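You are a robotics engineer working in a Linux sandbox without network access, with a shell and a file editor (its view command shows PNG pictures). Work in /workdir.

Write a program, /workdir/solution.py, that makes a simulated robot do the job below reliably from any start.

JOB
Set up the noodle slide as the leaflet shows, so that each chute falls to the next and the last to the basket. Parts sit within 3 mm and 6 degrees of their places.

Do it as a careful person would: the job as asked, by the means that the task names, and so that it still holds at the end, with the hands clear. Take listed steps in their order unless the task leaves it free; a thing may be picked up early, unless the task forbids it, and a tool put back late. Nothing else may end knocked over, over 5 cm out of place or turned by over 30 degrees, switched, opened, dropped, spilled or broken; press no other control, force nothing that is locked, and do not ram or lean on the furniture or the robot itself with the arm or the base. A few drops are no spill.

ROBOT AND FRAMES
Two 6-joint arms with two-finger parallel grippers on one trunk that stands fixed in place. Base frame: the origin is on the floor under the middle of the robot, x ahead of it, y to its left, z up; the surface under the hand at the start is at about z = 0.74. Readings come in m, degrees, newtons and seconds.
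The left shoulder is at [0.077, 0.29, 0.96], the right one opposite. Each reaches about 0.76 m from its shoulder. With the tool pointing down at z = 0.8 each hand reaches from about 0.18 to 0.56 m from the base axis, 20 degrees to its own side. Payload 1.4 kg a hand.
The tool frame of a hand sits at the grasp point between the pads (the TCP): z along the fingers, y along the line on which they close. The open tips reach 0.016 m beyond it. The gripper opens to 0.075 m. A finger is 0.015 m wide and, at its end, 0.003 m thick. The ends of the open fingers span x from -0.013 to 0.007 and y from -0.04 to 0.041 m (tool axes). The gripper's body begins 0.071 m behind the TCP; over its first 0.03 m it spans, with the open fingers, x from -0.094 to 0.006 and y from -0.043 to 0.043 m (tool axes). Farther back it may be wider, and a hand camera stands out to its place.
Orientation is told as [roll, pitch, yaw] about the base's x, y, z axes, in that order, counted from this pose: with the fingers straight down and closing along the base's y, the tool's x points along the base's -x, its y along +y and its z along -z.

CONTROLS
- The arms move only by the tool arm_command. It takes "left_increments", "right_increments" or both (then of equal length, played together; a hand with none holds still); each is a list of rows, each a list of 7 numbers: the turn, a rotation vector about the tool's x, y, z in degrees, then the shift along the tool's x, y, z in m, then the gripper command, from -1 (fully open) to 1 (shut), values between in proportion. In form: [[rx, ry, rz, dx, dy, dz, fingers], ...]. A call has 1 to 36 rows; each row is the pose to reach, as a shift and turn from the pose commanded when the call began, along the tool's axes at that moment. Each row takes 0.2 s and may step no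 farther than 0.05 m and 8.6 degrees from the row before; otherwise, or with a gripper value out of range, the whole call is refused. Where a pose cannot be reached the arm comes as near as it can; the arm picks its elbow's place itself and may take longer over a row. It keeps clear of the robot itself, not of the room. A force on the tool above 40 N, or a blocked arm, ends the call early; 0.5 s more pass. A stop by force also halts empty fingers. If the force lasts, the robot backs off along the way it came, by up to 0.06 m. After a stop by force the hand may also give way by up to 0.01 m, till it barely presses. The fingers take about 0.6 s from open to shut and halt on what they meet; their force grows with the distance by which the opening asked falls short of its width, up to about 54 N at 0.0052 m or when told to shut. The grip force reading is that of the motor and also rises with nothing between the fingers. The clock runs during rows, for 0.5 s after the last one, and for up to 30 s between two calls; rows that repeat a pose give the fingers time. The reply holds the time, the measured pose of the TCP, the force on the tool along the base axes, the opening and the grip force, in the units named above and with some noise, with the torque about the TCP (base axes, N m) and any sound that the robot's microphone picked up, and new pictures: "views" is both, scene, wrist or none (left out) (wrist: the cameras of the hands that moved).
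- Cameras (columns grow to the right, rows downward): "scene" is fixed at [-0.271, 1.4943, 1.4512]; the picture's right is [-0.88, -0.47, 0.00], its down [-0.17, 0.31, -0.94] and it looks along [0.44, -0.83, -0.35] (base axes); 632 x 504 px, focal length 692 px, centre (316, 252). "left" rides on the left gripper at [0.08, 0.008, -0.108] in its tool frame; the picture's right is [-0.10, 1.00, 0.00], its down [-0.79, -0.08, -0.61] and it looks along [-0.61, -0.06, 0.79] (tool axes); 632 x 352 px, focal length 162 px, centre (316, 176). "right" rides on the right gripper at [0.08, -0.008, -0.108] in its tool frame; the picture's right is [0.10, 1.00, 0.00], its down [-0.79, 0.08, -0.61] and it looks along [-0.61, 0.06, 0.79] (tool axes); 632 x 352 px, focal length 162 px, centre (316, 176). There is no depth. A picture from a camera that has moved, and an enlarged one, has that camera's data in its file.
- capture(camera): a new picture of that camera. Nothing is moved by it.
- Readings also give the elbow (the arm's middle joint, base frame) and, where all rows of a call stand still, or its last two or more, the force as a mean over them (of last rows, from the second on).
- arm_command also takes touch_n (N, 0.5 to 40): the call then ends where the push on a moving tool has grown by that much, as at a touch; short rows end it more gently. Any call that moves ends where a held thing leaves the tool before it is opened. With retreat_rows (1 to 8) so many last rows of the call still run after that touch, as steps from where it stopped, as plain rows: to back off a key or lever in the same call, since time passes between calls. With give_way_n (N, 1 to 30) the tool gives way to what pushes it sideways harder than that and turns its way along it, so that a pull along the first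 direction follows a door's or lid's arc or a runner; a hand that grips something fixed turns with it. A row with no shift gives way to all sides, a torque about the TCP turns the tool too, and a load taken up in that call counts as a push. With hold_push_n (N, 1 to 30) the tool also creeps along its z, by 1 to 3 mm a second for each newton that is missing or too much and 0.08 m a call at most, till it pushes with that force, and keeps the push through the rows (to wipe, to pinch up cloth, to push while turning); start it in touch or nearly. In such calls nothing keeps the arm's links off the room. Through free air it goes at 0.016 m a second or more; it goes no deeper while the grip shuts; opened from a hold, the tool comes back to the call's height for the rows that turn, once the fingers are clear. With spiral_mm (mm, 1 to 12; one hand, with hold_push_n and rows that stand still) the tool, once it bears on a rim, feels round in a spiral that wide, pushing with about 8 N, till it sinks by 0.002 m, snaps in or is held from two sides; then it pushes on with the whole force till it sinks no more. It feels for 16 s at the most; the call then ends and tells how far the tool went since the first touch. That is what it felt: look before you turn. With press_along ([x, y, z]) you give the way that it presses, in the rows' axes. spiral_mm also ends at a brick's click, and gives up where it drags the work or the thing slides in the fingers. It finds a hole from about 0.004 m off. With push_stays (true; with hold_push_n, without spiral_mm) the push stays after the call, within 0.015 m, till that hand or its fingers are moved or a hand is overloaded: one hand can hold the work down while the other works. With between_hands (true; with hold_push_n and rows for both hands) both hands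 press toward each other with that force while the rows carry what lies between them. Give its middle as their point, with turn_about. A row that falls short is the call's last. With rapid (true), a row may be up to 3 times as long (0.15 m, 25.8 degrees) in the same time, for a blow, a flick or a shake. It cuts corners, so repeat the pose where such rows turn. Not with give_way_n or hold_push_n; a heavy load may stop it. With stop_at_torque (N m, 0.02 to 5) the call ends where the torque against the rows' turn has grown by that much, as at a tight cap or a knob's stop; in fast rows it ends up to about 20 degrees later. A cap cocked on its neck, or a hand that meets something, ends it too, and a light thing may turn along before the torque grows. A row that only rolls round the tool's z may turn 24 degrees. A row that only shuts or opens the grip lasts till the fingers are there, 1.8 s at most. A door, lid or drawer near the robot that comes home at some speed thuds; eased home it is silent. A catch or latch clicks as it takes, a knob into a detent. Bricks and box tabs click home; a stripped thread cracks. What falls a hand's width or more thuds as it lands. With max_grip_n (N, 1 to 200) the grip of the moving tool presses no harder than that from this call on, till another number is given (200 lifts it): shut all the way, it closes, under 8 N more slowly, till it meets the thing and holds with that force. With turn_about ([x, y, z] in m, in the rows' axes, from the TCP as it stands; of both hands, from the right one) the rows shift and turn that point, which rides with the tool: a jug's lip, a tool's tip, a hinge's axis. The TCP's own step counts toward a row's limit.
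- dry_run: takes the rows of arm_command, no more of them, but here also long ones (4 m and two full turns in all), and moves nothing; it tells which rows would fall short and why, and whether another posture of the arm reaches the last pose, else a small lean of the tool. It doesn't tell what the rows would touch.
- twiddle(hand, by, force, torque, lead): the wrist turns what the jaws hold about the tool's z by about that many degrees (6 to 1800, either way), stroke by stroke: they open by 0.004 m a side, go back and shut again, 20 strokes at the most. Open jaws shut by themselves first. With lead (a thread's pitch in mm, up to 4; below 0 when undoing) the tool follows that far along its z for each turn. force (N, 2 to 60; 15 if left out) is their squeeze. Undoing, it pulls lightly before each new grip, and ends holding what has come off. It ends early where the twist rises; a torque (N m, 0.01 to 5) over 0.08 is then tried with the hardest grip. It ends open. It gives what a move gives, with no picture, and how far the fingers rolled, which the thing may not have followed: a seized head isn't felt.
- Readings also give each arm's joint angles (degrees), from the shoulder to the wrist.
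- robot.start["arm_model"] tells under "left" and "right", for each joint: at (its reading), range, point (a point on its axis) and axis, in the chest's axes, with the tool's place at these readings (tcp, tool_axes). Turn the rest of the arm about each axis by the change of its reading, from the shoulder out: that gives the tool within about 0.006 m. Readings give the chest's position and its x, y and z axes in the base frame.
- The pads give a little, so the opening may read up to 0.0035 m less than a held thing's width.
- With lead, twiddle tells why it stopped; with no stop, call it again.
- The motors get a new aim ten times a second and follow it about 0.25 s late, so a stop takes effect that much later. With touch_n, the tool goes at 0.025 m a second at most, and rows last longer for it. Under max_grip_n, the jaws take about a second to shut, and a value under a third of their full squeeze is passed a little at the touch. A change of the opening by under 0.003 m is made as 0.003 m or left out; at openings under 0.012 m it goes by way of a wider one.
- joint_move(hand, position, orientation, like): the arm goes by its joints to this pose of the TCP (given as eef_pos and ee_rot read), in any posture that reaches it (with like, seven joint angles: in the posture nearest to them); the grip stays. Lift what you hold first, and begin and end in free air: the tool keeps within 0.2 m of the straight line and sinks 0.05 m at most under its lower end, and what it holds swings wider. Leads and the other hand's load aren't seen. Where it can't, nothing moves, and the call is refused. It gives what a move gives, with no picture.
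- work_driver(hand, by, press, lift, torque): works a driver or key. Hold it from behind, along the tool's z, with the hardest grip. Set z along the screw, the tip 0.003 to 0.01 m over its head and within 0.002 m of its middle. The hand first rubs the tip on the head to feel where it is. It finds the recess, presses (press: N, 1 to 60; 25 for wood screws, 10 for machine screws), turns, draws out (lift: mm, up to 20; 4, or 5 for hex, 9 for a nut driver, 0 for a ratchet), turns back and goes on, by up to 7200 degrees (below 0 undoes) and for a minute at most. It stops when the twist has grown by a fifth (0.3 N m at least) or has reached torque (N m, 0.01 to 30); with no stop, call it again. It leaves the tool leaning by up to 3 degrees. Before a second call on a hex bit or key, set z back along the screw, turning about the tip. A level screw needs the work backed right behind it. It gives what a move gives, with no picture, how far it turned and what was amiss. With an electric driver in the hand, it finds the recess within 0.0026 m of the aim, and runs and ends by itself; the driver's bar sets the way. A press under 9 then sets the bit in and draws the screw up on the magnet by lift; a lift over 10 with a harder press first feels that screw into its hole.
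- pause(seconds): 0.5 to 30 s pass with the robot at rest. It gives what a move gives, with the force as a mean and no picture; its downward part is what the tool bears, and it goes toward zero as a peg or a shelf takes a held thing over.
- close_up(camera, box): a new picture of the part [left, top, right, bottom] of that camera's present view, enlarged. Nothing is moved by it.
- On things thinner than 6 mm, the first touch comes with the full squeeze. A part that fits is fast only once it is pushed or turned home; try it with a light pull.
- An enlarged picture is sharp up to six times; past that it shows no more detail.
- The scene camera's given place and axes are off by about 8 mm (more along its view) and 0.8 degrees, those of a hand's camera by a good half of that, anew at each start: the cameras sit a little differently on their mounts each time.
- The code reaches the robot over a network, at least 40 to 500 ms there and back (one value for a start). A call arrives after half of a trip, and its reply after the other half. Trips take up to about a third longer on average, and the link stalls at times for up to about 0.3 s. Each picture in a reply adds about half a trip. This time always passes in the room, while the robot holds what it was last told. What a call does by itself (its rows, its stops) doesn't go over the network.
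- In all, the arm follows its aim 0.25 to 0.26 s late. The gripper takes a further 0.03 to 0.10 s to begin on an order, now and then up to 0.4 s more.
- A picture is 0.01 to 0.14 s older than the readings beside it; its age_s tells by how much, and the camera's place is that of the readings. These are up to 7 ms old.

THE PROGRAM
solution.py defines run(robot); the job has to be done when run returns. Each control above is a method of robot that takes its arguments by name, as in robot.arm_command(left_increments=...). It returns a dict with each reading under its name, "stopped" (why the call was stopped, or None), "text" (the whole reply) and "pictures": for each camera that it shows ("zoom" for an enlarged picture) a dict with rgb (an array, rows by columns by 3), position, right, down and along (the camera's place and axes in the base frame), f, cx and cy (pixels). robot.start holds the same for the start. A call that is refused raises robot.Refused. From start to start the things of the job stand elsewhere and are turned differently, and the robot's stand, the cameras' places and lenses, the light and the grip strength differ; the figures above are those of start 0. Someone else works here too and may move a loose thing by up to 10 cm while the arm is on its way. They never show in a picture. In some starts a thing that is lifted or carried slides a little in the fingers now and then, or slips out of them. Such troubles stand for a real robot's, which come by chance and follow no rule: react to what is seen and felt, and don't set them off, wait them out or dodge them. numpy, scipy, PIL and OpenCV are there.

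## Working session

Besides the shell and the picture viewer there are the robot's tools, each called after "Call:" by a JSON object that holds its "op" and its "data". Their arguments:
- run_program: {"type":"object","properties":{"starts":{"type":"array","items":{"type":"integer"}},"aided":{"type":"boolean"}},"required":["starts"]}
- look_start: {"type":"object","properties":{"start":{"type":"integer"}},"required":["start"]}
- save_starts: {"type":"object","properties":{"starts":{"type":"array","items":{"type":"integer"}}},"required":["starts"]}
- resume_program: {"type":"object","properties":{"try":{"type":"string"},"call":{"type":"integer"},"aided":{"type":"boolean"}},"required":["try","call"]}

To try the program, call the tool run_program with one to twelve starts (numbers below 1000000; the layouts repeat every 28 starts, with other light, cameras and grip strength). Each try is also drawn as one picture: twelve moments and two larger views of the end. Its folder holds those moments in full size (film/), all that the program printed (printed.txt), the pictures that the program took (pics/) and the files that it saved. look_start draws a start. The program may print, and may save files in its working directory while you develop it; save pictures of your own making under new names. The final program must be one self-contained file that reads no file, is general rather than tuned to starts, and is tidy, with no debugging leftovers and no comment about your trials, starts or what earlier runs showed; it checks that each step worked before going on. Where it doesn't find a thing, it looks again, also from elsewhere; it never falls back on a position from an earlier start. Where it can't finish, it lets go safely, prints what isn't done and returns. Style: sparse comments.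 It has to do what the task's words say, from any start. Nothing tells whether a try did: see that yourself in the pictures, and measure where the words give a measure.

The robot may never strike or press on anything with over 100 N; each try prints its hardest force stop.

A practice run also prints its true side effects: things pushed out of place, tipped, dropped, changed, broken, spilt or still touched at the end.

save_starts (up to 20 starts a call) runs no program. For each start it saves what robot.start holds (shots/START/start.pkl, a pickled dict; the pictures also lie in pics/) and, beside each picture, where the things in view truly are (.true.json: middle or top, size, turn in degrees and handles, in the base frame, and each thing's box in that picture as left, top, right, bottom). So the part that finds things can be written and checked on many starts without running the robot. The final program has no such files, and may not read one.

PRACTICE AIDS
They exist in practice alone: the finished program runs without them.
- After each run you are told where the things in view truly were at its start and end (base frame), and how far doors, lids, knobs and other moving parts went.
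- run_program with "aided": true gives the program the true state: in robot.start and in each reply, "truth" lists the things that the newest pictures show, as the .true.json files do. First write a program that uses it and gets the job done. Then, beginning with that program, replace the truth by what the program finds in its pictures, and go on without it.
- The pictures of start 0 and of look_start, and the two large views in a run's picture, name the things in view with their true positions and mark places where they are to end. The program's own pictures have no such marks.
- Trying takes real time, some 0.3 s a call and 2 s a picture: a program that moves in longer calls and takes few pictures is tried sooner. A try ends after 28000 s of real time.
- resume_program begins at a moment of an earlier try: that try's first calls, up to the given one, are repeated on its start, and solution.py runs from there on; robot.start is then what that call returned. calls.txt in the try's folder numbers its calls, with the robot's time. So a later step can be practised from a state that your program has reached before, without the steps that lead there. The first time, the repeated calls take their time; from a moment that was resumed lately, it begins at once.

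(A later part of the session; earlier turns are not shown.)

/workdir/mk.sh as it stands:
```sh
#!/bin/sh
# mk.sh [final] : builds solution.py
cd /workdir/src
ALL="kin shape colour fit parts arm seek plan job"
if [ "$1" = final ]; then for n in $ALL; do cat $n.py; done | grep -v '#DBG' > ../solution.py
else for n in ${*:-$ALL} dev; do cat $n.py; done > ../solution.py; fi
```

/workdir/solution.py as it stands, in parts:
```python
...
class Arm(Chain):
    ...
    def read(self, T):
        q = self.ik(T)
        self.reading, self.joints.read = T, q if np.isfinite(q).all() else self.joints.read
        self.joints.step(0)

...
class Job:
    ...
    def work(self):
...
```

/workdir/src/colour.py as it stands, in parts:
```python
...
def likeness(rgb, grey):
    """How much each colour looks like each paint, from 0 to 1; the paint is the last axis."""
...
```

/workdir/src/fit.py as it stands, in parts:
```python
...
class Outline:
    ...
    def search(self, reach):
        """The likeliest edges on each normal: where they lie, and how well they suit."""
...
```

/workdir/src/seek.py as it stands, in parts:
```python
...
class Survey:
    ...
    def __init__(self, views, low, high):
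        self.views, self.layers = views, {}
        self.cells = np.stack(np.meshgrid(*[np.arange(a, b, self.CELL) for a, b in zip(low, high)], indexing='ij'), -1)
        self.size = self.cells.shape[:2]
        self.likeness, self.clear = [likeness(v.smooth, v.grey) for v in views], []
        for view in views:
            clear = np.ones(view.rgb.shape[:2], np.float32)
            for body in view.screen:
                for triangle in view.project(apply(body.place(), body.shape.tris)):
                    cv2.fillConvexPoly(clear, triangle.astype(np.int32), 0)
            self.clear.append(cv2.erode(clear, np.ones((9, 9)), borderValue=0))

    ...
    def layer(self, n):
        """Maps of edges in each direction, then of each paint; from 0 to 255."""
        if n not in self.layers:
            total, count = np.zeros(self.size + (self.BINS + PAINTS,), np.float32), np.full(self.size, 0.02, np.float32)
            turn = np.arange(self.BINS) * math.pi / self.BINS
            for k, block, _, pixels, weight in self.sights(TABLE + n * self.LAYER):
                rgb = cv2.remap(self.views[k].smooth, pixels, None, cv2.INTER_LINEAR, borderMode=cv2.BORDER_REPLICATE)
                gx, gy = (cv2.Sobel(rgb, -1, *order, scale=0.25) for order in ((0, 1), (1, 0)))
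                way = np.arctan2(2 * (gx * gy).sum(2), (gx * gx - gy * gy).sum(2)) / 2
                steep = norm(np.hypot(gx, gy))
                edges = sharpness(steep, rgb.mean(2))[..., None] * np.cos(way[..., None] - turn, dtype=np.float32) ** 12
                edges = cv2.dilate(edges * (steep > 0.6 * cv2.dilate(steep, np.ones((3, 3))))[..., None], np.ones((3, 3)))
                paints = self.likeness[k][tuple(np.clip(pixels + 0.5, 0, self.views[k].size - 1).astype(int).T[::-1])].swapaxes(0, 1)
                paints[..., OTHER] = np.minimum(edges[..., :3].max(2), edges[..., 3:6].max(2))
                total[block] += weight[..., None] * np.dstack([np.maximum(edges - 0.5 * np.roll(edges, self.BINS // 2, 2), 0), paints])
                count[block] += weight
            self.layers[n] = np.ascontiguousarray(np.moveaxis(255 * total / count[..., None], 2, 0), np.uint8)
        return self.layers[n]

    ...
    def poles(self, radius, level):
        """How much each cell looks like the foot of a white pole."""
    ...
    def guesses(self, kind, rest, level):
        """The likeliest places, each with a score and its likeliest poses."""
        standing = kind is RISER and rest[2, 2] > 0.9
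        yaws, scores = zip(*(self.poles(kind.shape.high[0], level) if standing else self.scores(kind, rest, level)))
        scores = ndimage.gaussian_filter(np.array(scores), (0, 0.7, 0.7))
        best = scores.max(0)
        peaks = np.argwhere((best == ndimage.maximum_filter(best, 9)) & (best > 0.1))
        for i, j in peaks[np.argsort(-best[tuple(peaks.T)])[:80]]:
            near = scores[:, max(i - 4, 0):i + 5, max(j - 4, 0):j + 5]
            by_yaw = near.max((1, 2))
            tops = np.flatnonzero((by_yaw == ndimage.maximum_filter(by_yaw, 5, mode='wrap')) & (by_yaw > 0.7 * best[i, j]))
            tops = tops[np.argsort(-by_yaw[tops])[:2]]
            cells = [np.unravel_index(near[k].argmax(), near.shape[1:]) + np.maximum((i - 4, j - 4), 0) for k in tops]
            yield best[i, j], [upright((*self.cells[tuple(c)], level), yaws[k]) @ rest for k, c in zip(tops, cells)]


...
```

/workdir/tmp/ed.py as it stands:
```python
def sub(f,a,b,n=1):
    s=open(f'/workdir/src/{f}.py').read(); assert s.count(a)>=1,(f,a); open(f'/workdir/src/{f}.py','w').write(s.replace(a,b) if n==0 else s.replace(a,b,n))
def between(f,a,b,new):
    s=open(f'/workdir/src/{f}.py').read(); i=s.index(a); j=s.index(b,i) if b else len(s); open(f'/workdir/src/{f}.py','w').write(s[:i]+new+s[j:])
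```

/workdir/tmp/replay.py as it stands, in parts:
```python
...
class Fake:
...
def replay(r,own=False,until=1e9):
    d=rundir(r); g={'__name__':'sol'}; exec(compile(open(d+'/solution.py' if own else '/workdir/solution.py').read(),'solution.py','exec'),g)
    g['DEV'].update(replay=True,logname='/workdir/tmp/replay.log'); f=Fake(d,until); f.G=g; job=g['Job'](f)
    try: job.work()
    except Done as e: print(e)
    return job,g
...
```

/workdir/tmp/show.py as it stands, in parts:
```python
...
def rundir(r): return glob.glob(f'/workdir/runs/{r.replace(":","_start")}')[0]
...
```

Call:
{"op": "run_program", "data": {"starts": [140,141,142,143,144,146,147,148,149,150,151,152], "aided": true}}

```text
start 140: the program ran to its end; ended at 2080 s after 854 calls; force stops 0; side effects: none; picture: runs/035_start140/film.png
truly, at the start (base frame, m): noodle slide base middle [0.499, 0.03, 0.757], turned -91.0 degrees; post piece middle [0.439, -0.18, 0.776], turned -90.0 degrees; bamboo chute middle [0.459, 0.307, 0.77], turned -92.0 degrees; post piece middle [0.577, -0.424, 0.776], turned -47.0 degrees; post piece middle [0.439, -0.24, 0.776], turned -90.0 degrees; bamboo chute middle [0.532, 0.304, 0.77], turned -92.0 degrees; post piece middle [0.503, -0.171, 0.776], turned 114.0 degrees; post piece middle [0.439, -0.3, 0.776], turned -90.0 degrees; post piece middle [0.514, -0.267, 0.776], turned -131.0 degrees; bamboo chute middle [0.689, 0.356, 0.765], turned -10.0 degrees; dipping cup middle [0.445, -0.37, 0.77], turned -90.0 degrees; dipping cup middle [0.507, -0.432, 0.77], turned -90.0 degrees; noodle basket middle [0.555, 0.47, 0.764], turned -92.0 degrees; spring onion dish middle [0.47, 0.474, 0.757], turned -92.0 degrees; water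 pump middle [0.583, -0.19, 0.77], turned -90.0 degrees; riser pipe middle [0.592, -0.375, 0.848], turned -90.0 degrees
truly, at the end (base frame, m): noodle slide base middle [0.5, 0.03, 0.757], turned -91.0 degrees; post piece middle [0.431, 0.067, 0.793], turned -91.0 degrees; bamboo chute middle [0.431, 0.067, 0.837], turned -91.0 degrees; post piece middle [0.585, 0.028, 0.893], turned -1.0 degrees; post piece middle [0.528, 0.124, 0.793], turned -1.0 degrees; bamboo chute middle [0.528, 0.124, 0.887], turned 179.0 degrees; post piece middle [0.585, 0.028, 0.843], turned 89.0 degrees; post piece middle [0.528, 0.124, 0.843], turned -1.0 degrees; post piece middle [0.585, 0.028, 0.793], turned -91.0 degrees; bamboo chute middle [0.586, 0.027, 0.937], turned 90.0 degrees; dipping cup middle [0.506, -0.082, 0.779], turned -32.0 degrees; dipping cup middle [0.508, -0.011, 0.779], turned -73.0 degrees; noodle basket middle [0.427, -0.06, 0.765], turned 89.0 degrees; spring onion dish middle [0.508, 0.057, 0.766], turned -155.0 degrees; water pump middle [0.582, -0.092, 0.771], turned -92.0 degrees; riser pipe middle [0.583, -0.091, 0.886], turned -2.0 degrees

start 141: the program ran to its end; ended at 2150 s after 853 calls; force stops 0; side effects: none; picture: runs/035_start141/film.png
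truly, at the start (base frame, m): noodle slide base middle [0.484, 0.134, 0.757], turned 169.0 degrees; post piece middle [0.439, -0.08, 0.776], turned -90.0 degrees; bamboo chute middle [0.457, 0.403, 0.77], turned -91.0 degrees; post piece middle [0.584, -0.351, 0.776], turned -109.0 degrees; post piece middle [0.439, -0.14, 0.776], turned -90.0 degrees; bamboo chute middle [0.531, 0.402, 0.77], turned -91.0 degrees; post piece middle [0.493, -0.067, 0.776], turned -65.0 degrees; post piece middle [0.439, -0.2, 0.776], turned -90.0 degrees; post piece middle [0.515, -0.238, 0.776], turned -122.0 degrees; bamboo chute middle [0.605, 0.401, 0.77], turned -91.0 degrees; dipping cup middle [0.445, -0.27, 0.77], turned -90.0 degrees; dipping cup middle [0.507, -0.332, 0.77], turned -90.0 degrees; noodle basket middle [0.548, 0.569, 0.764], turned -91.0 degrees; spring onion dish middle [0.463, 0.57, 0.757], turned -91.0 degrees; water pump middle [0.583, -0.09, 0.77], turned -90.0 degrees; riser pipe middle [0.592, -0.275, 0.848], turned -90.0 degrees
truly, at the end (base frame, m): noodle slide base middle [0.485, 0.135, 0.757], turned 169.0 degrees; post piece middle [0.533, 0.197, 0.793], turned -12.0 degrees; bamboo chute middle [0.574, 0.091, 0.887], turned 78.0 degrees; post piece middle [0.469, 0.052, 0.893], turned -99.0 degrees; post piece middle [0.573, 0.092, 0.793], turned -12.0 degrees; bamboo chute middle [0.534, 0.196, 0.837], turned 168.0 degrees; post piece middle [0.574, 0.091, 0.843], turned -12.0 degrees; post piece middle [0.469, 0.052, 0.793], turned -11.0 degrees; post piece middle [0.469, 0.052, 0.843], turned -10.0 degrees; bamboo chute middle [0.469, 0.051, 0.937], turned -9.0 degrees; dipping cup middle [0.375, 0.151, 0.779], turned -79.0 degrees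; dipping cup middle [0.443, 0.137, 0.779], turned -34.0 degrees; noodle basket middle [0.412, 0.222, 0.765], turned 169.0 degrees; spring onion dish middle [0.513, 0.122, 0.766], turned -116.0 degrees; water pump middle [0.351, 0.076, 0.771], turned -11.0 degrees; riser pipe middle [0.352, 0.076, 0.886], turned -11.0 degrees

start 142: the program ran to its end; ended at 2225 s after 854 calls; force stops 0; side effects: none; picture: runs/035_start142/film.png
truly, at the start (base frame, m): noodle slide base middle [0.494, 0.001, 0.757], turned -172.0 degrees; post piece middle [0.439, -0.23, 0.776], turned -90.0 degrees; bamboo chute middle [0.443, 0.256, 0.77], turned -90.0 degrees; post piece middle [0.508, -0.405, 0.776], turned -175.0 degrees; post piece middle [0.439, -0.29, 0.776], turned -90.0 degrees; bamboo chute middle [0.517, 0.256, 0.77], turned -90.0 degrees; post piece middle [0.614, -0.353, 0.776], turned -91.0 degrees; post piece middle [0.439, -0.35, 0.776], turned -90.0 degrees; post piece middle [0.503, -0.35, 0.776], turned -90.0 degrees; bamboo chute middle [0.591, 0.256, 0.77], turned -90.0 degrees; dipping cup middle [0.445, -0.42, 0.77], turned -90.0 degrees; dipping cup middle [0.507, -0.482, 0.77], turned -90.0 degrees; noodle basket middle [0.532, 0.423, 0.764], turned -90.0 degrees; spring onion dish middle [0.447, 0.423, 0.757], turned -90.0 degrees; water pump middle [0.554, -0.243, 0.77], turned 93.0 degrees; riser pipe middle [0.592, -0.425, 0.848], turned -90.0 degrees
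truly, at the end (base frame, m): noodle slide base middle [0.495, 0.001, 0.757], turned -172.0 degrees; post piece middle [0.52, 0.075, 0.793], turned 8.0 degrees; bamboo chute middle [0.593, -0.011, 0.887], turned 98.0 degrees; post piece middle [0.507, -0.082, 0.843], turned -172.0 degrees; post piece middle [0.506, -0.083, 0.793], turned -82.0 degrees; bamboo chute middle [0.521, 0.075, 0.837], turned -172.0 degrees; post piece middle [0.507, -0.082, 0.893], turned -82.0 degrees; post piece middle [0.592, -0.01, 0.793], turned -82.0 degrees; post piece middle [0.593, -0.01, 0.843], turned -82.0 degrees; bamboo chute middle [0.506, -0.082, 0.937], turned 8.0 degrees; dipping cup middle [0.455, -0.011, 0.779], turned -62.0 degrees; dipping cup middle [0.387, -0.022, 0.779], turned -69.0 degrees; noodle basket middle [0.396, 0.057, 0.765], turned 8.0 degrees; spring onion dish middle [0.525, -0.003, 0.766], turned -123.0 degrees; water pump middle [0.388, -0.099, 0.771], turned -172.0 degrees; riser pipe middle [0.389, -0.099, 0.886], turned 8.0 degrees

start 143: the program ran to its end; ended at 2749 s after 1127 calls; force stops 0; side effects: none; picture: runs/035_start143/film.png
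truly, at the start (base frame, m): noodle slide base middle [0.515, -0.022, 0.757], turned -87.0 degrees; post piece middle [0.439, -0.23, 0.776], turned -90.0 degrees; bamboo chute middle [0.468, 0.251, 0.77], turned -89.0 degrees; post piece middle [0.494, -0.275, 0.776], turned -19.0 degrees; post piece middle [0.439, -0.29, 0.776], turned -90.0 degrees; bamboo chute middle [0.542, 0.253, 0.77], turned -89.0 degrees; post piece middle [0.523, -0.408, 0.776], turned -141.0 degrees; post piece middle [0.439, -0.35, 0.776], turned -90.0 degrees; post piece middle [0.515, -0.228, 0.776], turned 83.0 degrees; bamboo chute middle [0.616, 0.255, 0.77], turned -89.0 degrees; dipping cup middle [0.445, -0.42, 0.77], turned -90.0 degrees; dipping cup middle [0.522, -0.47, 0.77], turned -178.0 degrees; noodle basket middle [0.553, 0.421, 0.764], turned -89.0 degrees; spring onion dish middle [0.468, 0.419, 0.757], turned -89.0 degrees; water pump middle [0.583, -0.24, 0.77], turned -90.0 degrees; riser pipe middle [0.592, -0.425, 0.848], turned -90.0 degrees
truly, at the end (base frame, m): noodle slide base middle [0.516, -0.022, 0.757], turned -87.0 degrees; post piece middle [0.601, -0.017, 0.893], turned 3.0 degrees; bamboo chute middle [0.536, 0.074, 0.887], turned -178.0 degrees; post piece middle [0.601, -0.017, 0.793], turned 93.0 degrees; post piece middle [0.601, -0.017, 0.843], turned -87.0 degrees; bamboo chute middle [0.444, 0.009, 0.837], turned -87.0 degrees; post piece middle [0.535, 0.074, 0.793], turned -177.0 degrees; post piece middle [0.536, 0.074, 0.843], turned -87.0 degrees; post piece middle [0.444, 0.008, 0.793], turned 93.0 degrees; bamboo chute middle [0.601, -0.018, 0.937], turned 93.0 degrees; dipping cup middle [0.526, -0.063, 0.779], turned -63.0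 degrees; dipping cup middle [0.53, -0.134, 0.779], turned -38.0 degrees; noodle basket middle [0.452, -0.116, 0.765], turned -86.0 degrees; spring onion dish middle [0.522, 0.005, 0.766], turned -142.0 degrees; water pump middle [0.608, -0.137, 0.771], turned -85.0 degrees; riser pipe middle [0.608, -0.136, 0.886], turned 7.0 degrees

start 144: the program ran to its end; ended at 2734 s after 1084 calls; force stops 0; side effects: none; picture: runs/035_start144/film.png
truly, at the start (base frame, m): noodle slide base middle [0.5, 0.029, 0.757], turned -94.0 degrees; post piece middle [0.439, -0.18, 0.776], turned -90.0 degrees; bamboo chute middle [0.443, 0.306, 0.77], turned -90.0 degrees; post piece middle [0.528, -0.175, 0.776], turned -114.0 degrees; post piece middle [0.439, -0.24, 0.776], turned -90.0 degrees; bamboo chute middle [0.517, 0.306, 0.77], turned -90.0 degrees; post piece middle [0.495, -0.278, 0.776], turned 93.0 degrees; post piece middle [0.439, -0.3, 0.776], turned -90.0 degrees; post piece middle [0.648, -0.335, 0.771], turned 5.0 degrees; bamboo chute middle [0.648, 0.411, 0.765], turned -44.0 degrees; dipping cup middle [0.445, -0.37, 0.77], turned -90.0 degrees; dipping cup middle [0.533, -0.365, 0.77], turned 169.0 degrees; noodle basket middle [0.532, 0.473, 0.764], turned -90.0 degrees; spring onion dish middle [0.447, 0.473, 0.757], turned -90.0 degrees; water pump middle [0.559, -0.256, 0.77], turned 78.0 degrees; riser pipe middle [0.592, -0.375, 0.848], turned -90.0 degrees
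truly, at the end (base frame, m): noodle slide base middle [0.501, 0.029, 0.757], turned -94.0 degrees; post piece middle [0.532, 0.122, 0.793], turned -94.0 degrees; bamboo chute middle [0.533, 0.122, 0.887], turned 176.0 degrees; post piece middle [0.434, 0.069, 0.793], turned -94.0 degrees; post piece middle [0.532, 0.122, 0.843], turned -94.0 degrees; bamboo chute middle [0.434, 0.069, 0.837], turned -94.0 degrees; post piece middle [0.586, 0.024, 0.843], turned 87.0 degrees; post piece middle [0.586, 0.024, 0.793], turned -93.0 degrees; post piece middle [0.586, 0.024, 0.893], turned 87.0 degrees; bamboo chute middle [0.587, 0.024, 0.937], turned 87.0 degrees; dipping cup middle [0.506, -0.014, 0.779], turned -71.0 degrees; dipping cup middle [0.504, -0.083, 0.779], turned -135.0 degrees; noodle basket middle [0.427, -0.058, 0.765], turned 87.0 degrees; spring onion dish middle [0.513, 0.057, 0.766], turned -151.0 degrees; water pump middle [0.579, -0.095, 0.771], turned 86.0 degrees; riser pipe middle [0.58, -0.094, 0.886], turned -4.0 degrees

start 146: the program did not end by itself; ended at 117 s after 57 calls; force stops 0; side effects: none; picture: runs/035_start146/film.png
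truly, at the start (base frame, m): noodle slide base middle [0.491, -0.07, 0.757], turned -91.0 degrees; post piece middle [0.389, -0.28, 0.776], turned -90.0 degrees; bamboo chute middle [0.39, 0.203, 0.77], turned -88.0 degrees; post piece middle [0.466, -0.34, 0.776], turned 26.0 degrees; post piece middle [0.389, -0.34, 0.776], turned -90.0 degrees; bamboo chute middle [0.464, 0.205, 0.77], turned -88.0 degrees; post piece middle [0.455, -0.448, 0.776], turned -77.0 degrees; post piece middle [0.389, -0.4, 0.776], turned -90.0 degrees; post piece middle [0.537, -0.399, 0.776], turned 115.0 degrees; bamboo chute middle [0.649, 0.291, 0.766], turned -159.0 degrees; dipping cup middle [0.395, -0.47, 0.77], turned -90.0 degrees; dipping cup middle [0.457, -0.532, 0.77], turned -90.0 degrees; noodle basket middle [0.474, 0.373, 0.764], turned -88.0 degrees; spring onion dish middle [0.389, 0.37, 0.757], turned -88.0 degrees; water pump middle [0.548, -0.331, 0.77], turned -155.0 degrees; riser pipe middle [0.542, -0.475, 0.848], turned -90.0 degrees
truly, at the end (base frame, m): noodle slide base middle [0.491, -0.07, 0.757], turned -91.0 degrees; post piece middle [0.389, -0.28, 0.776], turned -90.0 degrees; bamboo chute middle [0.39, 0.203, 0.77], turned -88.0 degrees; post piece middle [0.466, -0.34, 0.776], turned 26.0 degrees; post piece middle [0.389, -0.34, 0.776], turned -90.0 degrees; bamboo chute middle [0.464, 0.205, 0.77], turned -88.0 degrees; post piece middle [0.455, -0.448, 0.776], turned -77.0 degrees; post piece middle [0.389, -0.4, 0.776], turned -90.0 degrees; post piece middle [0.537, -0.399, 0.776], turned 115.0 degrees; bamboo chute middle [0.649, 0.291, 0.766], turned -159.0 degrees; dipping cup middle [0.395, -0.47, 0.77], turned -90.0 degrees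; dipping cup middle [0.457, -0.532, 0.77], turned -90.0 degrees; noodle basket middle [0.474, 0.373, 0.764], turned -88.0 degrees; spring onion dish middle [0.389, 0.37, 0.757], turned -88.0 degrees; water pump middle [0.548, -0.331, 0.77], turned -155.0 degrees; riser pipe middle [0.542, -0.475, 0.848], turned -90.0 degrees

start 147: the program ran to its end; ended at 2022 s after 785 calls; force stops 0; side effects: none; picture: runs/035_start147/film.png
truly, at the start (base frame, m): noodle slide base middle [0.433, -0.078, 0.757], turned 176.0 degrees; post piece middle [0.384, -0.272, 0.776], turned -92.0 degrees; bamboo chute middle [0.393, 0.206, 0.77], turned -90.0 degrees; post piece middle [0.597, -0.262, 0.771], turned 77.0 degrees; post piece middle [0.382, -0.332, 0.776], turned -92.0 degrees; bamboo chute middle [0.467, 0.206, 0.77], turned -90.0 degrees; post piece middle [0.446, -0.334, 0.776], turned -92.0 degrees; post piece middle [0.38, -0.392, 0.776], turned -92.0 degrees; post piece middle [0.476, -0.454, 0.776], turned 16.0 degrees; bamboo chute middle [0.65, 0.289, 0.765], turned 72.0 degrees; dipping cup middle [0.384, -0.462, 0.77], turned -92.0 degrees; dipping cup middle [0.475, -0.522, 0.77], turned -20.0 degrees; noodle basket middle [0.482, 0.373, 0.764], turned -90.0 degrees; spring onion dish middle [0.397, 0.373, 0.757], turned -90.0 degrees; water pump middle [0.528, -0.286, 0.77], turned -92.0 degrees; riser pipe middle [0.531, -0.472, 0.848], turned -92.0 degrees
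truly, at the end (base frame, m): noodle slide base middle [0.434, -0.078, 0.757], turned 176.0 degrees; post piece middle [0.526, -0.111, 0.793], turned -94.0 degrees; bamboo chute middle [0.475, -0.011, 0.837], turned 176.0 degrees; post piece middle [0.427, -0.163, 0.843], turned 86.0 degrees; post piece middle [0.527, -0.11, 0.843], turned -93.0 degrees; bamboo chute middle [0.427, -0.164, 0.937], turned -3.0 degrees; post piece middle [0.427, -0.163, 0.793], turned -94.0 degrees; post piece middle [0.474, -0.011, 0.793], turned -94.0 degrees; post piece middle [0.427, -0.163, 0.893], turned 87.0 degrees; bamboo chute middle [0.527, -0.111, 0.887], turned 87.0 degrees; dipping cup middle [0.391, -0.082, 0.779], turned -60.0 degrees; dipping cup middle [0.321, -0.077, 0.779], turned 111.0 degrees; noodle basket middle [0.349, -0.002, 0.765], turned 175.0 degrees; spring onion dish middle [0.462, -0.09, 0.766], turned -140.0 degrees; water pump middle [0.308, -0.154, 0.771], turned -4.0 degrees; riser pipe middle [0.308, -0.154, 0.886], turned -95.0 degrees

start 148: the program ran to its end; ended at 1981 s after 783 calls; force stops 0; side effects: none; picture: runs/035_start148/film.png
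truly, at the start (base frame, m): noodle slide base middle [0.51, 0.075, 0.757], turned -91.0 degrees; post piece middle [0.439, -0.13, 0.776], turned -90.0 degrees; bamboo chute middle [0.446, 0.357, 0.77], turned -93.0 degrees; post piece middle [0.503, -0.13, 0.776], turned -90.0 degrees; post piece middle [0.439, -0.19, 0.776], turned -90.0 degrees; bamboo chute middle [0.52, 0.352, 0.77], turned -93.0 degrees; post piece middle [0.503, -0.19, 0.776], turned -90.0 degrees; post piece middle [0.439, -0.25, 0.776], turned -90.0 degrees; post piece middle [0.496, -0.237, 0.776], turned -46.0 degrees; bamboo chute middle [0.619, 0.439, 0.77], turned -82.0 degrees; dipping cup middle [0.445, -0.32, 0.77], turned -90.0 degrees; dipping cup middle [0.515, -0.335, 0.77], turned 92.0 degrees; noodle basket middle [0.545, 0.518, 0.764], turned -93.0 degrees; spring onion dish middle [0.46, 0.523, 0.757], turned -93.0 degrees; water pump middle [0.563, -0.135, 0.77], turned 147.0 degrees; riser pipe middle [0.592, -0.325, 0.848], turned -90.0 degrees
truly, at the end (base frame, m): noodle slide base middle [0.51, 0.075, 0.757], turned -91.0 degrees; post piece middle [0.538, 0.169, 0.793], turned -1.0 degrees; bamboo chute middle [0.539, 0.168, 0.887], turned 177.0 degrees; post piece middle [0.595, 0.073, 0.793], turned -92.0 degrees; post piece middle [0.441, 0.111, 0.793], turned -1.0 degrees; bamboo chute middle [0.441, 0.111, 0.837], turned -91.0 degrees; post piece middle [0.595, 0.073, 0.893], turned -92.0 degrees; post piece middle [0.538, 0.169, 0.843], turned -92.0 degrees; post piece middle [0.595, 0.073, 0.843], turned -2.0 degrees; bamboo chute middle [0.595, 0.072, 0.937], turned 88.0 degrees; dipping cup middle [0.517, 0.034, 0.779], turned -71.0 degrees; dipping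 cup middle [0.516, -0.037, 0.779], turned 128.0 degrees; noodle basket middle [0.439, -0.015, 0.765], turned 89.0 degrees; spring onion dish middle [0.519, 0.101, 0.766], turned -148.0 degrees; water pump middle [0.593, -0.047, 0.771], turned 87.0 degrees; riser pipe middle [0.593, -0.046, 0.886], turned -3.0 degrees

start 149: the program ran to its end; ended at 2402 s after 997 calls; force stops 0; side effects: none; picture: runs/035_start149/film.png
truly, at the start (base frame, m): noodle slide base middle [0.512, 0.074, 0.757], turned -91.0 degrees; post piece middle [0.439, -0.13, 0.776], turned -90.0 degrees; bamboo chute middle [0.443, 0.356, 0.77], turned -90.0 degrees; post piece middle [0.493, -0.115, 0.776], turned 153.0 degrees; post piece middle [0.439, -0.19, 0.776], turned -90.0 degrees; bamboo chute middle [0.517, 0.356, 0.77], turned -90.0 degrees; post piece middle [0.503, -0.19, 0.776], turned -90.0 degrees; post piece middle [0.439, -0.25, 0.776], turned -90.0 degrees; post piece middle [0.503, -0.25, 0.776], turned -90.0 degrees; bamboo chute middle [0.613, 0.375, 0.77], turned 103.0 degrees; dipping cup middle [0.445, -0.32, 0.77], turned -90.0 degrees; dipping cup middle [0.519, -0.324, 0.77], turned 71.0 degrees; noodle basket middle [0.532, 0.523, 0.764], turned -90.0 degrees; spring onion dish middle [0.447, 0.523, 0.757], turned -90.0 degrees; water pump middle [0.583, -0.14, 0.77], turned -90.0 degrees; riser pipe middle [0.592, -0.325, 0.848], turned -90.0 degrees
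truly, at the end (base frame, m): noodle slide base middle [0.514, 0.074, 0.757], turned -91.0 degrees; post piece middle [0.445, 0.111, 0.793], turned -1.0 degrees; bamboo chute middle [0.445, 0.111, 0.837], turned -91.0 degrees; post piece middle [0.598, 0.072, 0.793], turned 179.0 degrees; post piece middle [0.541, 0.168, 0.793], turned -92.0 degrees; bamboo chute middle [0.542, 0.168, 0.887], turned 176.0 degrees; post piece middle [0.541, 0.168, 0.843], turned -93.0 degrees; post piece middle [0.599, 0.072, 0.843], turned -91.0 degrees; post piece middle [0.599, 0.072, 0.893], turned -91.0 degrees; bamboo chute middle [0.599, 0.071, 0.937], turned 89.0 degrees; dipping cup middle [0.521, 0.033, 0.779], turned -51.0 degrees; dipping cup middle [0.519, -0.038, 0.779], turned 141.0 degrees; noodle basket middle [0.442, -0.016, 0.765], turned 89.0 degrees; spring onion dish middle [0.523, 0.102, 0.766], turned -10.0 degrees; water pump middle [0.597, -0.048, 0.771], turned -91.0 degrees; riser pipe middle [0.597, -0.047, 0.886], turned -1.0 degrees

start 150: the program ran to its end; ended at 2225 s after 825 calls; force stops 0; side effects: none; picture: runs/035_start150/film.png
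truly, at the start (base frame, m): noodle slide base middle [0.528, 0.023, 0.757], turned -90.0 degrees; post piece middle [0.439, -0.18, 0.776], turned -90.0 degrees; bamboo chute middle [0.43, 0.303, 0.77], turned -94.0 degrees; post piece middle [0.52, -0.227, 0.776], turned -145.0 degrees; post piece middle [0.439, -0.24, 0.776], turned -90.0 degrees; bamboo chute middle [0.504, 0.299, 0.77], turned -94.0 degrees; post piece middle [0.648, -0.193, 0.771], turned 11.0 degrees; post piece middle [0.439, -0.3, 0.776], turned -90.0 degrees; post piece middle [0.544, -0.282, 0.776], turned -157.0 degrees; bamboo chute middle [0.655, 0.344, 0.766], turned -143.0 degrees; dipping cup middle [0.445, -0.37, 0.77], turned -90.0 degrees; dipping cup middle [0.507, -0.432, 0.77], turned -90.0 degrees; noodle basket middle [0.529, 0.465, 0.764], turned -94.0 degrees; spring onion dish middle [0.444, 0.47, 0.757], turned -94.0 degrees; water pump middle [0.583, -0.19, 0.77], turned -90.0 degrees; riser pipe middle [0.592, -0.375, 0.848], turned -90.0 degrees
truly, at the end (base frame, m): noodle slide base middle [0.529, 0.023, 0.757], turned -90.0 degrees; post piece middle [0.458, 0.058, 0.793], turned -90.0 degrees; bamboo chute middle [0.458, 0.058, 0.837], turned -90.0 degrees; post piece middle [0.614, 0.023, 0.843], turned -90.0 degrees; post piece middle [0.614, 0.023, 0.793], turned -90.0 degrees; bamboo chute middle [0.614, 0.022, 0.937], turned 90.0 degrees; post piece middle [0.614, 0.023, 0.893], turned 0.0 degrees; post piece middle [0.554, 0.118, 0.793], turned -90.0 degrees; post piece middle [0.554, 0.118, 0.843], turned 180.0 degrees; bamboo chute middle [0.554, 0.117, 0.887], turned -180.0 degrees; dipping cup middle [0.537, -0.089, 0.779], turned -25.0 degrees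; dipping cup middle [0.537, -0.019, 0.779], turned -64.0 degrees; noodle basket middle [0.46, -0.069, 0.765], turned 90.0 degrees; spring onion dish middle [0.537, 0.05, 0.766], turned -145.0 degrees; water pump middle [0.615, -0.097, 0.771], turned -89.0 degrees; riser pipe middle [0.615, -0.097, 0.886], turned 3.0 degrees

start 151: the program ran to its end; ended at 2087 s after 894 calls; force stops 0; side effects: none; picture: runs/035_start151/film.png
truly, at the start (base frame, m): noodle slide base middle [0.498, 0.027, 0.757], turned -90.0 degrees; post piece middle [0.436, -0.181, 0.776], turned -90.0 degrees; bamboo chute middle [0.443, 0.306, 0.77], turned -90.0 degrees; post piece middle [0.584, -0.301, 0.776], turned -64.0 degrees; post piece middle [0.436, -0.241, 0.776], turned -90.0 degrees; bamboo chute middle [0.517, 0.306, 0.77], turned -90.0 degrees; post piece middle [0.511, -0.264, 0.776], turned 127.0 degrees; post piece middle [0.437, -0.301, 0.776], turned -90.0 degrees; post piece middle [0.514, -0.336, 0.776], turned -56.0 degrees; bamboo chute middle [0.591, 0.306, 0.77], turned -90.0 degrees; dipping cup middle [0.443, -0.371, 0.77], turned -90.0 degrees; dipping cup middle [0.506, -0.432, 0.77], turned -90.0 degrees; noodle basket middle [0.532, 0.473, 0.764], turned -90.0 degrees; spring onion dish middle [0.447, 0.473, 0.757], turned -90.0 degrees; water pump middle [0.58, -0.19, 0.77], turned -90.0 degrees; riser pipe middle [0.59, -0.375, 0.848], turned -90.0 degrees
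truly, at the end (base frame, m): noodle slide base middle [0.498, 0.027, 0.757], turned -90.0 degrees; post piece middle [0.524, 0.122, 0.793], turned -90.0 degrees; bamboo chute middle [0.429, 0.063, 0.837], turned -91.0 degrees; post piece middle [0.584, 0.026, 0.893], turned -1.0 degrees; post piece middle [0.429, 0.062, 0.793], turned -90.0 degrees; bamboo chute middle [0.525, 0.122, 0.887], turned 179.0 degrees; post piece middle [0.524, 0.122, 0.843], turned 179.0 degrees; post piece middle [0.584, 0.027, 0.793], turned -90.0 degrees; post piece middle [0.584, 0.026, 0.843], turned -1.0 degrees; bamboo chute middle [0.584, 0.026, 0.937], turned 89.0 degrees; dipping cup middle [0.507, -0.014, 0.779], turned -77.0 degrees; dipping cup middle [0.506, -0.084, 0.779], turned -50.0 degrees; noodle basket middle [0.429, -0.064, 0.765], turned 90.0 degrees; spring onion dish middle [0.506, 0.054, 0.766], turned -152.0 degrees; water pump middle [0.584, -0.094, 0.771], turned -90.0 degrees; riser pipe middle [0.584, -0.093, 0.886], turned 0.0 degrees

start 152: the program did not end by itself; ended at 139 s after 57 calls; force stops 0; side effects: none; picture: runs/035_start152/film.png
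truly, at the start (base frame, m): noodle slide base middle [0.524, -0.023, 0.757], turned -90.0 degrees; post piece middle [0.44, -0.229, 0.776], turned -90.0 degrees; bamboo chute middle [0.443, 0.256, 0.77], turned -90.0 degrees; post piece middle [0.614, -0.33, 0.776], turned -10.0 degrees; post piece middle [0.44, -0.289, 0.776], turned -90.0 degrees; bamboo chute middle [0.517, 0.256, 0.77], turned -90.0 degrees; post piece middle [0.53, -0.275, 0.776], turned -170.0 degrees; post piece middle [0.44, -0.349, 0.776], turned -90.0 degrees; post piece middle [0.549, -0.369, 0.776], turned 38.0 degrees; bamboo chute middle [0.591, 0.256, 0.77], turned -90.0 degrees; dipping cup middle [0.445, -0.419, 0.77], turned -90.0 degrees; dipping cup middle [0.507, -0.481, 0.77], turned -90.0 degrees; noodle basket middle [0.532, 0.423, 0.764], turned -90.0 degrees; spring onion dish middle [0.447, 0.423, 0.757], turned -90.0 degrees; water pump middle [0.607, -0.239, 0.77], turned -180.0 degrees; riser pipe middle [0.592, -0.424, 0.848], turned -90.0 degrees
truly, at the end (base frame, m): noodle slide base middle [0.524, -0.023, 0.757], turned -90.0 degrees; post piece middle [0.44, -0.229, 0.776], turned -90.0 degrees; bamboo chute middle [0.443, 0.256, 0.77], turned -90.0 degrees; post piece middle [0.614, -0.33, 0.776], turned -10.0 degrees; post piece middle [0.44, -0.289, 0.776], turned -90.0 degrees; bamboo chute middle [0.517, 0.256, 0.77], turned -90.0 degrees; post piece middle [0.53, -0.275, 0.776], turned -170.0 degrees; post piece middle [0.44, -0.349, 0.776], turned -90.0 degrees; post piece middle [0.549, -0.369, 0.776], turned 38.0 degrees; bamboo chute middle [0.591, 0.256, 0.77], turned -90.0 degrees; dipping cup middle [0.445, -0.419, 0.77], turned -90.0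 degrees; dipping cup middle [0.507, -0.481, 0.77], turned -90.0 degrees; noodle basket middle [0.532, 0.423, 0.764], turned -90.0 degrees; spring onion dish middle [0.447, 0.423, 0.757], turned -90.0 degrees; water pump middle [0.607, -0.239, 0.77], turned -180.0 degrees; riser pipe middle [0.592, -0.424, 0.848], turned -90.0 degrees
```

```bash
cd /workdir; ./sm 035; for s in 146 152; do ls runs/035_start$s; cat runs/035_start$s/printed.txt | tail -5 | cut -c1-300; tail -8 runs/035_start$s/log.txt | cut -c1-220; tail -3 runs/035_start$s/calls.txt | cut -c1-200; done
```

```text
== 140 [854 p366 1791s] 
== 141 [853 p354 1949s] 
== 142 [854 p355 1876s] 
== 143 [1127 p425 2206s] 159 basket is not seen clearly ;796 chute is not where it was ;
== 144 [1084 p415 2157s] 181 pump does not go in ;
== 146 [57 p27 101s] 
== 147 [785 p347 1711s] 
== 148 [783 p341 1732s] 
== 149 [997 p387 1920s] 184 pump does not go in ;
== 150 [825 p356 2052s] 575 no post within reach ;
== 151 [894 p379 1823s] 402 chute is not seen clearly ;
== 152 [57 p27 208s] 
calls.pkl
calls.txt
film
film.png
log.txt
pics
printed.txt
snaps.pkl
solution.py
[57 p27 49s]   stock post 0.09 436
[57 p27 50s]   snug/proud 0.11 0.11 [-0.5  5.2  4.6 -0.4 -0.4 -0.1]
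[57 p27 50s]   stock post 0.14 491
[57 p27 51s]   snug/proud 0.16 0.13 [ 0.5  3.4  5.5 -0.5  0.9  0.1]
[57 p27 51s]   stock post 0.17 464
[57 p27 58s] find red tray 0.85(457 -410 741 y0 t1)*
[57 p27 59s] find brown tray 0.85(451 269 739 y2 t0)* 0.52(448 328 739 y2 t0)
[57 p27 101s] find leaflet 0.96(646 -48 744 y-7 t2)* 0.66(642 -96 742 y-6 t2)
55 112.2 s close_up
56 116.4 s arm_command
57 116.5 s close_up
calls.pkl
calls.txt
film
film.png
log.txt
pics
printed.txt
snaps.pkl
solution.py
[57 p27 64s]   stock post 0.12 437
[57 p27 68s]   snug/proud 0.1 0.1 [ 1.1  1.1 15.9 -0.1  1.1  0.1]
[57 p27 68s]   stock post 0.14 461
[57 p27 71s]   snug/proud 0.14 0.12 [2.6 2.5 5.8 0.3 0.  0.1]
[57 p27 71s]   stock post 0.14 514
[57 p27 88s] find red tray 0.81(525 -348 739 y1 t0)* 0.42(526 -389 739 y1 t0)
[57 p27 91s] find brown tray 0.77(510 330 740 y1 t0)* 0.42(512 392 736 y1 t1) 0.42(510 379 739 y2 t2)
[57 p27 208s] find leaflet 0.99(678 -15 745 y4 t2)* 0.79(679 -27 745 y2 t3) 0.75(684 -78 743 y4 t1)
55 133.7 s close_up
56 138.4 s arm_command
57 138.8 s close_up
```

```bash
cd /workdir; dmesg 2>/dev/null | tail -5; cat /sys/fs/cgroup/memory.events /sys/fs/cgroup/memory.peak /sys/fs/cgroup/memory.max 2>/dev/null; free -m; df -h /workdir /tmp | cat; du -sh runs; cd tmp; cat > mem.py <<'EOF'
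from replay import *
import resource,sys
def rss(): return resource.getrusage(resource.RUSAGE_SELF).ru_maxrss//1024
print('before',rss())
d=rundir(sys.argv[1]); g={'__name__':'sol'}; exec(compile(open('/workdir/solution.py').read(),'solution.py','exec'),g)
print('loaded',rss())
g['DEV'].update(replay=True,logname='/workdir/tmp/replay.log'); f=Fake(d,int(sys.argv[2])); f.G=g; job=g['Job'](f)
say=g['say']; last=[0]
def say2(*a):
    if rss()>last[0]+10: last[0]=rss(); print(last[0],'MB',str(a)[:80])
    say(*a)
g['say']=say2
try: job.work()
except Done as e: print(e)
print('end',rss())
EOF
timeout 500 python3 mem.py 035:140 130
```

```text
               total        used        free      shared  buff/cache   available
Mem:            3984         402        3330          13         521        3582
Swap:              0           0           0
Filesystem      Size  Used Avail Use% Mounted on
/dev/vda        252G   13G   69G  16% /
/dev/vda        252G   13G   69G  16% /
11G	runs
before 263
loaded 283
283 MB ('  go', 'right', 1, 0.022, '(350 -435 1173 y-25 t105)')
400 MB ('find', 'red tray', '0.80(520 -312 740 y-0 t0)*')
449 MB ('find', 'leaflet', '0.99(730 -29 744 y-5 t1)*', '0.83(729 -38 744 y-5 t1)', '0.
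564 MB ('find', 'chute', '0.94(540 302 746 y-93 t3)*', '0.91(697 354 738 y-10 t1)*', '0
end
end 564
```

```bash
cd /workdir; cat src/colour.py; cd tmp; cat > e1.py <<'EOF'
from ed import *
sub('seek',"self.likeness, self.clear = [likeness(v.smooth, v.grey) for v in views], []","self.likeness, self.clear = [(255 * likeness(v.smooth, v.grey)).astype(np.uint8) for v in views], []")
sub('seek',".astype(int).T[::-1])].swapaxes(0, 1)\n",".astype(int).T[::-1])].swapaxes(0, 1)\n                paints = paints / np.float32(255)\n")
between('seek',"        yaws, scores = zip(*(self.poles","        peaks = np.argwhere","""        maps = self.poles(kind.shape.high[0], level) if standing else self.scores(kind, rest, level)
        yaws, scores = zip(*((yaw, ndimage.gaussian_filter(score, 0.7).astype(np.float16)) for yaw, score in maps))
        scores = np.array(scores)
        best = scores.max(0).astype(np.float32)
""")
sub('seek',"near = scores[:, max(i - 4, 0):i + 5, max(j - 4, 0):j + 5]","near = scores[:, max(i - 4, 0):i + 5, max(j - 4, 0):j + 5].astype(np.float32)")
EOF
python3 e1.py; cd ..; ./mk.sh; cd tmp; timeout 500 python3 mem.py 035:140 60; grep find replay.log | cut -c1-150; grep find ../runs/035_start140/log.txt | head -11 | cut -c1-150
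```

```text
# ----------------------------------------------------------------- colours

def chroma(rgb):
    level = np.log(np.asarray(rgb, np.float32) + 8)
    return level[..., ::2] - level[..., 1:2]


def grey_of(rgb):
    """The camera's colour cast, from the pale things in a whole picture."""
    c = chroma(rgb[::3, ::3]).reshape(-1, 2)
    pale = (np.abs(c).max(1) < 0.25) & (rgb[::3, ::3].mean(2).ravel() > 110)
    if pale.sum() < 200:
        return np.array([0.02, -0.06], np.float32)
    c = c[pale]
    return np.median(c[c[:, 1] > np.percentile(c[:, 1], 50)], 0)


def likeness(rgb, grey):
    """How much each colour looks like each paint, from 0 to 1; the paint is the last axis."""
    c = chroma(rgb) - grey
    hue, depth = np.degrees(np.arctan2(c[..., 1], c[..., 0])), np.hypot(c[..., 0], c[..., 1])
    light = np.asarray(rgb, np.float32).mean(-1)

    def near(middle, half, soft=8):
        return ramp(np.abs(wrap(hue - middle, 360)), half + soft, half)

    out = np.zeros(hue.shape + (PAINTS,), np.float32)
    out[..., GREEN] = near(-118, 21, 6) * ramp(depth, 0.15, 0.35)
    pale = ramp(depth, 0.3, 0.15) * ramp(light, 100, 140)
    out[..., CREAM] = near(-80 - 12 * pale, 17 + 12 * pale) * ramp(depth, 0.03, 0.10) * ramp(depth, 1.1, 0.8) * ramp(light, 25, 50)
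    out[..., WHITE] = np.maximum(ramp(depth, 0.2, 0.1), near(-30, 28) * ramp(depth, 0.42, 0.3)) * ramp(light, 45, 85)
    out[..., BLUE] = near(168, 26) * ramp(depth, 0.05, 0.14) * ramp(light, 8, 20)
    out[..., NAVY] = near(72, 60) * ramp(depth, 0.12, 0.3)
    out[..., YELLOW] = near(-74, 12) * ramp(depth, 0.65, 0.95) * ramp(light, 15, 35)
    out[..., RED] = near(-12, 11) * ramp(depth, 0.35, 0.6)
    out[..., BROWN] = near(-42, 12) * ramp(depth, 0.2, 0.35) * ramp(light, 150, 110)
    out[..., BLACK] = ramp(depth, 0.4, 0.25) * ramp(light, 125, 85)
    return out
before 263
loaded 283
283 MB ('  go', 'right', 1, 0.022, '(350 -435 1173 y-25 t105)')
323 MB ('find', 'red tray', '0.80(520 -312 740 y-0 t0)*', '0.46(521 -353 739 y-0 t0)')
343 MB ('find', 'leaflet', '0.99(730 -29 744 y-5 t1)*', '0.83(729 -38 744 y-5 t1)', '0.
361 MB ('find', 'chute', '0.94(540 302 746 y-93 t3)*', '0.91(697 354 738 y-10 t1)*', '0
end
end 361
[57 p0 9s] find red tray 0.80(520 -312 740 y-0 t0)* 0.46(521 -353 739 y-0 t0)
[57 p0 10s] find brown tray 0.90(540 366 740 y-3 t0)* 0.49(542 414 742 y-2 t1) 0.47(543 438 742 y-2 t1)
[57 p0 17s] find leaflet 0.99(730 -29 744 y-5 t1)* 0.83(729 -38 744 y-5 t1) 0.74(726 -75 744 y-5 t1)
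[57 p0 21s] find chute 0.94(540 302 746 y-93 t3)* 0.91(697 354 738 y-10 t1)* 0.89(464 305 746 y-93 t0)* 0.60(541 317 746 y85 t7) 0.53(640 363 743 y-8 
[57 p0 23s] find post 0.96(443 -182 746 y1 t0)* 0.96(443 -242 746 y1 t0)* 0.94(507 -173 745 y24 t0)* 0.84(518 -269 746 y50 t0)* 0.84(581 -428 744 y43 
[57 p0 24s] find cup 0.82(511 -436 742 y-1 t0)* 0.81(448 -373 744 y7 t1)*
[57 p0 25s] find basket 0.97(561 468 747 y87 t0)*
[57 p0 25s] find pump 0.87(587 -192 745 y89 t1)* 0.48(358 -579 739 y94 t1)
[57 p0 26s] find spout 0.77(648 -272 738 y81 t1)*
[57 p0 26s] find dish 0.92(476 472 748 y-1 t1)*
[57 p0 30s] find riser 0.80(597 -379 744 y9 t0)*
[57 p27 88s] find red tray 0.80(520 -312 740 y-0 t0)*
[57 p27 90s] find brown tray 0.90(540 366 740 y-3 t0)* 0.49(542 414 742 y-2 t1) 0.47(543 438 742 y-2 t1)
[57 p27 315s] find leaflet 0.99(730 -29 744 y-5 t1)* 0.83(729 -38 744 y-5 t1) 0.74(726 -75 744 y-5 t1)
[57 p27 344s] find chute 0.94(540 302 746 y-93 t3)* 0.91(697 354 738 y-10 t1)* 0.89(464 305 746 y-93 t0)* 0.60(541 317 746 y85 t7) 0.53(640 363 743 y-
[57 p27 355s] find post 0.96(443 -182 746 y1 t0)* 0.96(443 -242 746 y1 t0)* 0.94(507 -173 745 y24 t0)* 0.84(518 -269 746 y50 t0)* 0.84(581 -428 744 y4
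[57 p27 357s] find cup 0.82(511 -436 742 y-1 t0)* 0.81(448 -373 744 y7 t1)*
[57 p27 364s] find basket 0.97(561 468 747 y87 t0)*
[57 p27 368s] find pump 0.87(587 -192 745 y89 t1)* 0.48(358 -579 739 y94 t1)
[57 p27 373s] find spout 0.77(648 -272 738 y81 t1)*
[57 p27 375s] find dish 0.92(476 472 748 y-1 t1)*
[57 p27 393s] find riser 0.80(597 -379 744 y9 t0)*
```

```bash
cd /workdir; for s in 140 141 142 143 144 147 148 149 150 151; do echo "$s $(grep -c BLOCKED runs/035_start$s/log.txt) blocked; remeasured $(grep -c remeasured runs/035_start$s/log.txt); rocks $(grep -c 'let go' runs/035_start$s/log.txt); $(grep 'seated? spout' runs/035_start$s/log.txt | tail -1 | cut -d']' -f2- | cut -c1-80)"; done; ls runs/035_start140/film; python3 - <<'EOF'
import re,glob,collections
C=collections.defaultdict(list)
for d in sorted(glob.glob('/workdir/runs/035_*')+glob.glob('/workdir/runs/032_*')):
    k=None
    for l in open(d+'/log.txt'):
        m=re.search(r'\] put (.*?) slot',l)
        if m: k=m[1].split()[-1]; C[k].append(0)
        if 'BLOCKED' in l: C[k][-1]+=1
for k,v in C.items(): print(k,len(v),collections.Counter(v).most_common())
EOF
```

```text
140 5 blocked; remeasured 10; rocks 1;    seated? spout [-0.2 -0.   0.6 -1.3  3.4 -0.5] 0.97 102 
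141 1 blocked; remeasured 8; rocks 1;    seated? spout [-0.1 -0.1 -0.1 -0.1  3.1 -0.4] 0.9 363 
142 2 blocked; remeasured 9; rocks 1;    seated? spout [-0.  -0.2 -0.2 -1.1  2.8 -0. ] 0.85 423 
143 10 blocked; remeasured 3; rocks 2;    seated? spout [-0.2 -0.3  0.3  0.7  2.7  2.8] 0.83 52 
144 16 blocked; remeasured 6; rocks 1;    seated? spout [-0.3 -0.1 -0.1 -0.8  3.1  0.1] 0.95 64 
147 1 blocked; remeasured 1; rocks 1;    seated? spout [-0.1 -0.1 -0.  -1.2  2.9  1.6] 0.94 444 
148 0 blocked; remeasured 13; rocks 1;    seated? spout [-0.4 -0.1  0.2 -1.   3.2  0.6] 0.97 99 
149 11 blocked; remeasured 1; rocks 1;    seated? spout [-0.2 -0.2  0.3  0.3  3.2  0.5] 0.78 81 
150 0 blocked; remeasured 1; rocks 1;    seated? spout [-0.1  0.1  0.1  0.9  2.3  0.1] 0.89 74 
151 3 blocked; remeasured 3; rocks 2;    seated? spout [-0.2 -0.2  0.7  0.7  1.8 -0. ] 0.93 60 
00_0s.png
01_62s.png
02_112s.png
03_194s.png
04_306s.png
05_513s.png
06_715s.png
07_932s.png
08_1156s.png
09_1430s.png
10_1765s.png
11_2080s.png
pump 20 [(0, 10), (2, 3), (1, 3), (6, 2), (3, 1), (5, 1)]
basket 18 [(0, 17), (2, 1)]
cup 36 [(0, 36)]
dish 18 [(0, 16), (2, 1), (1, 1)]
post 109 [(0, 101), (1, 6), (6, 1), (3, 1)]
chute 54 [(0, 48), (1, 5), (4, 1)]
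riser 18 [(0, 14), (2, 3), (1, 1)]
spout 18 [(0, 14), (1, 3), (3, 1)]
```

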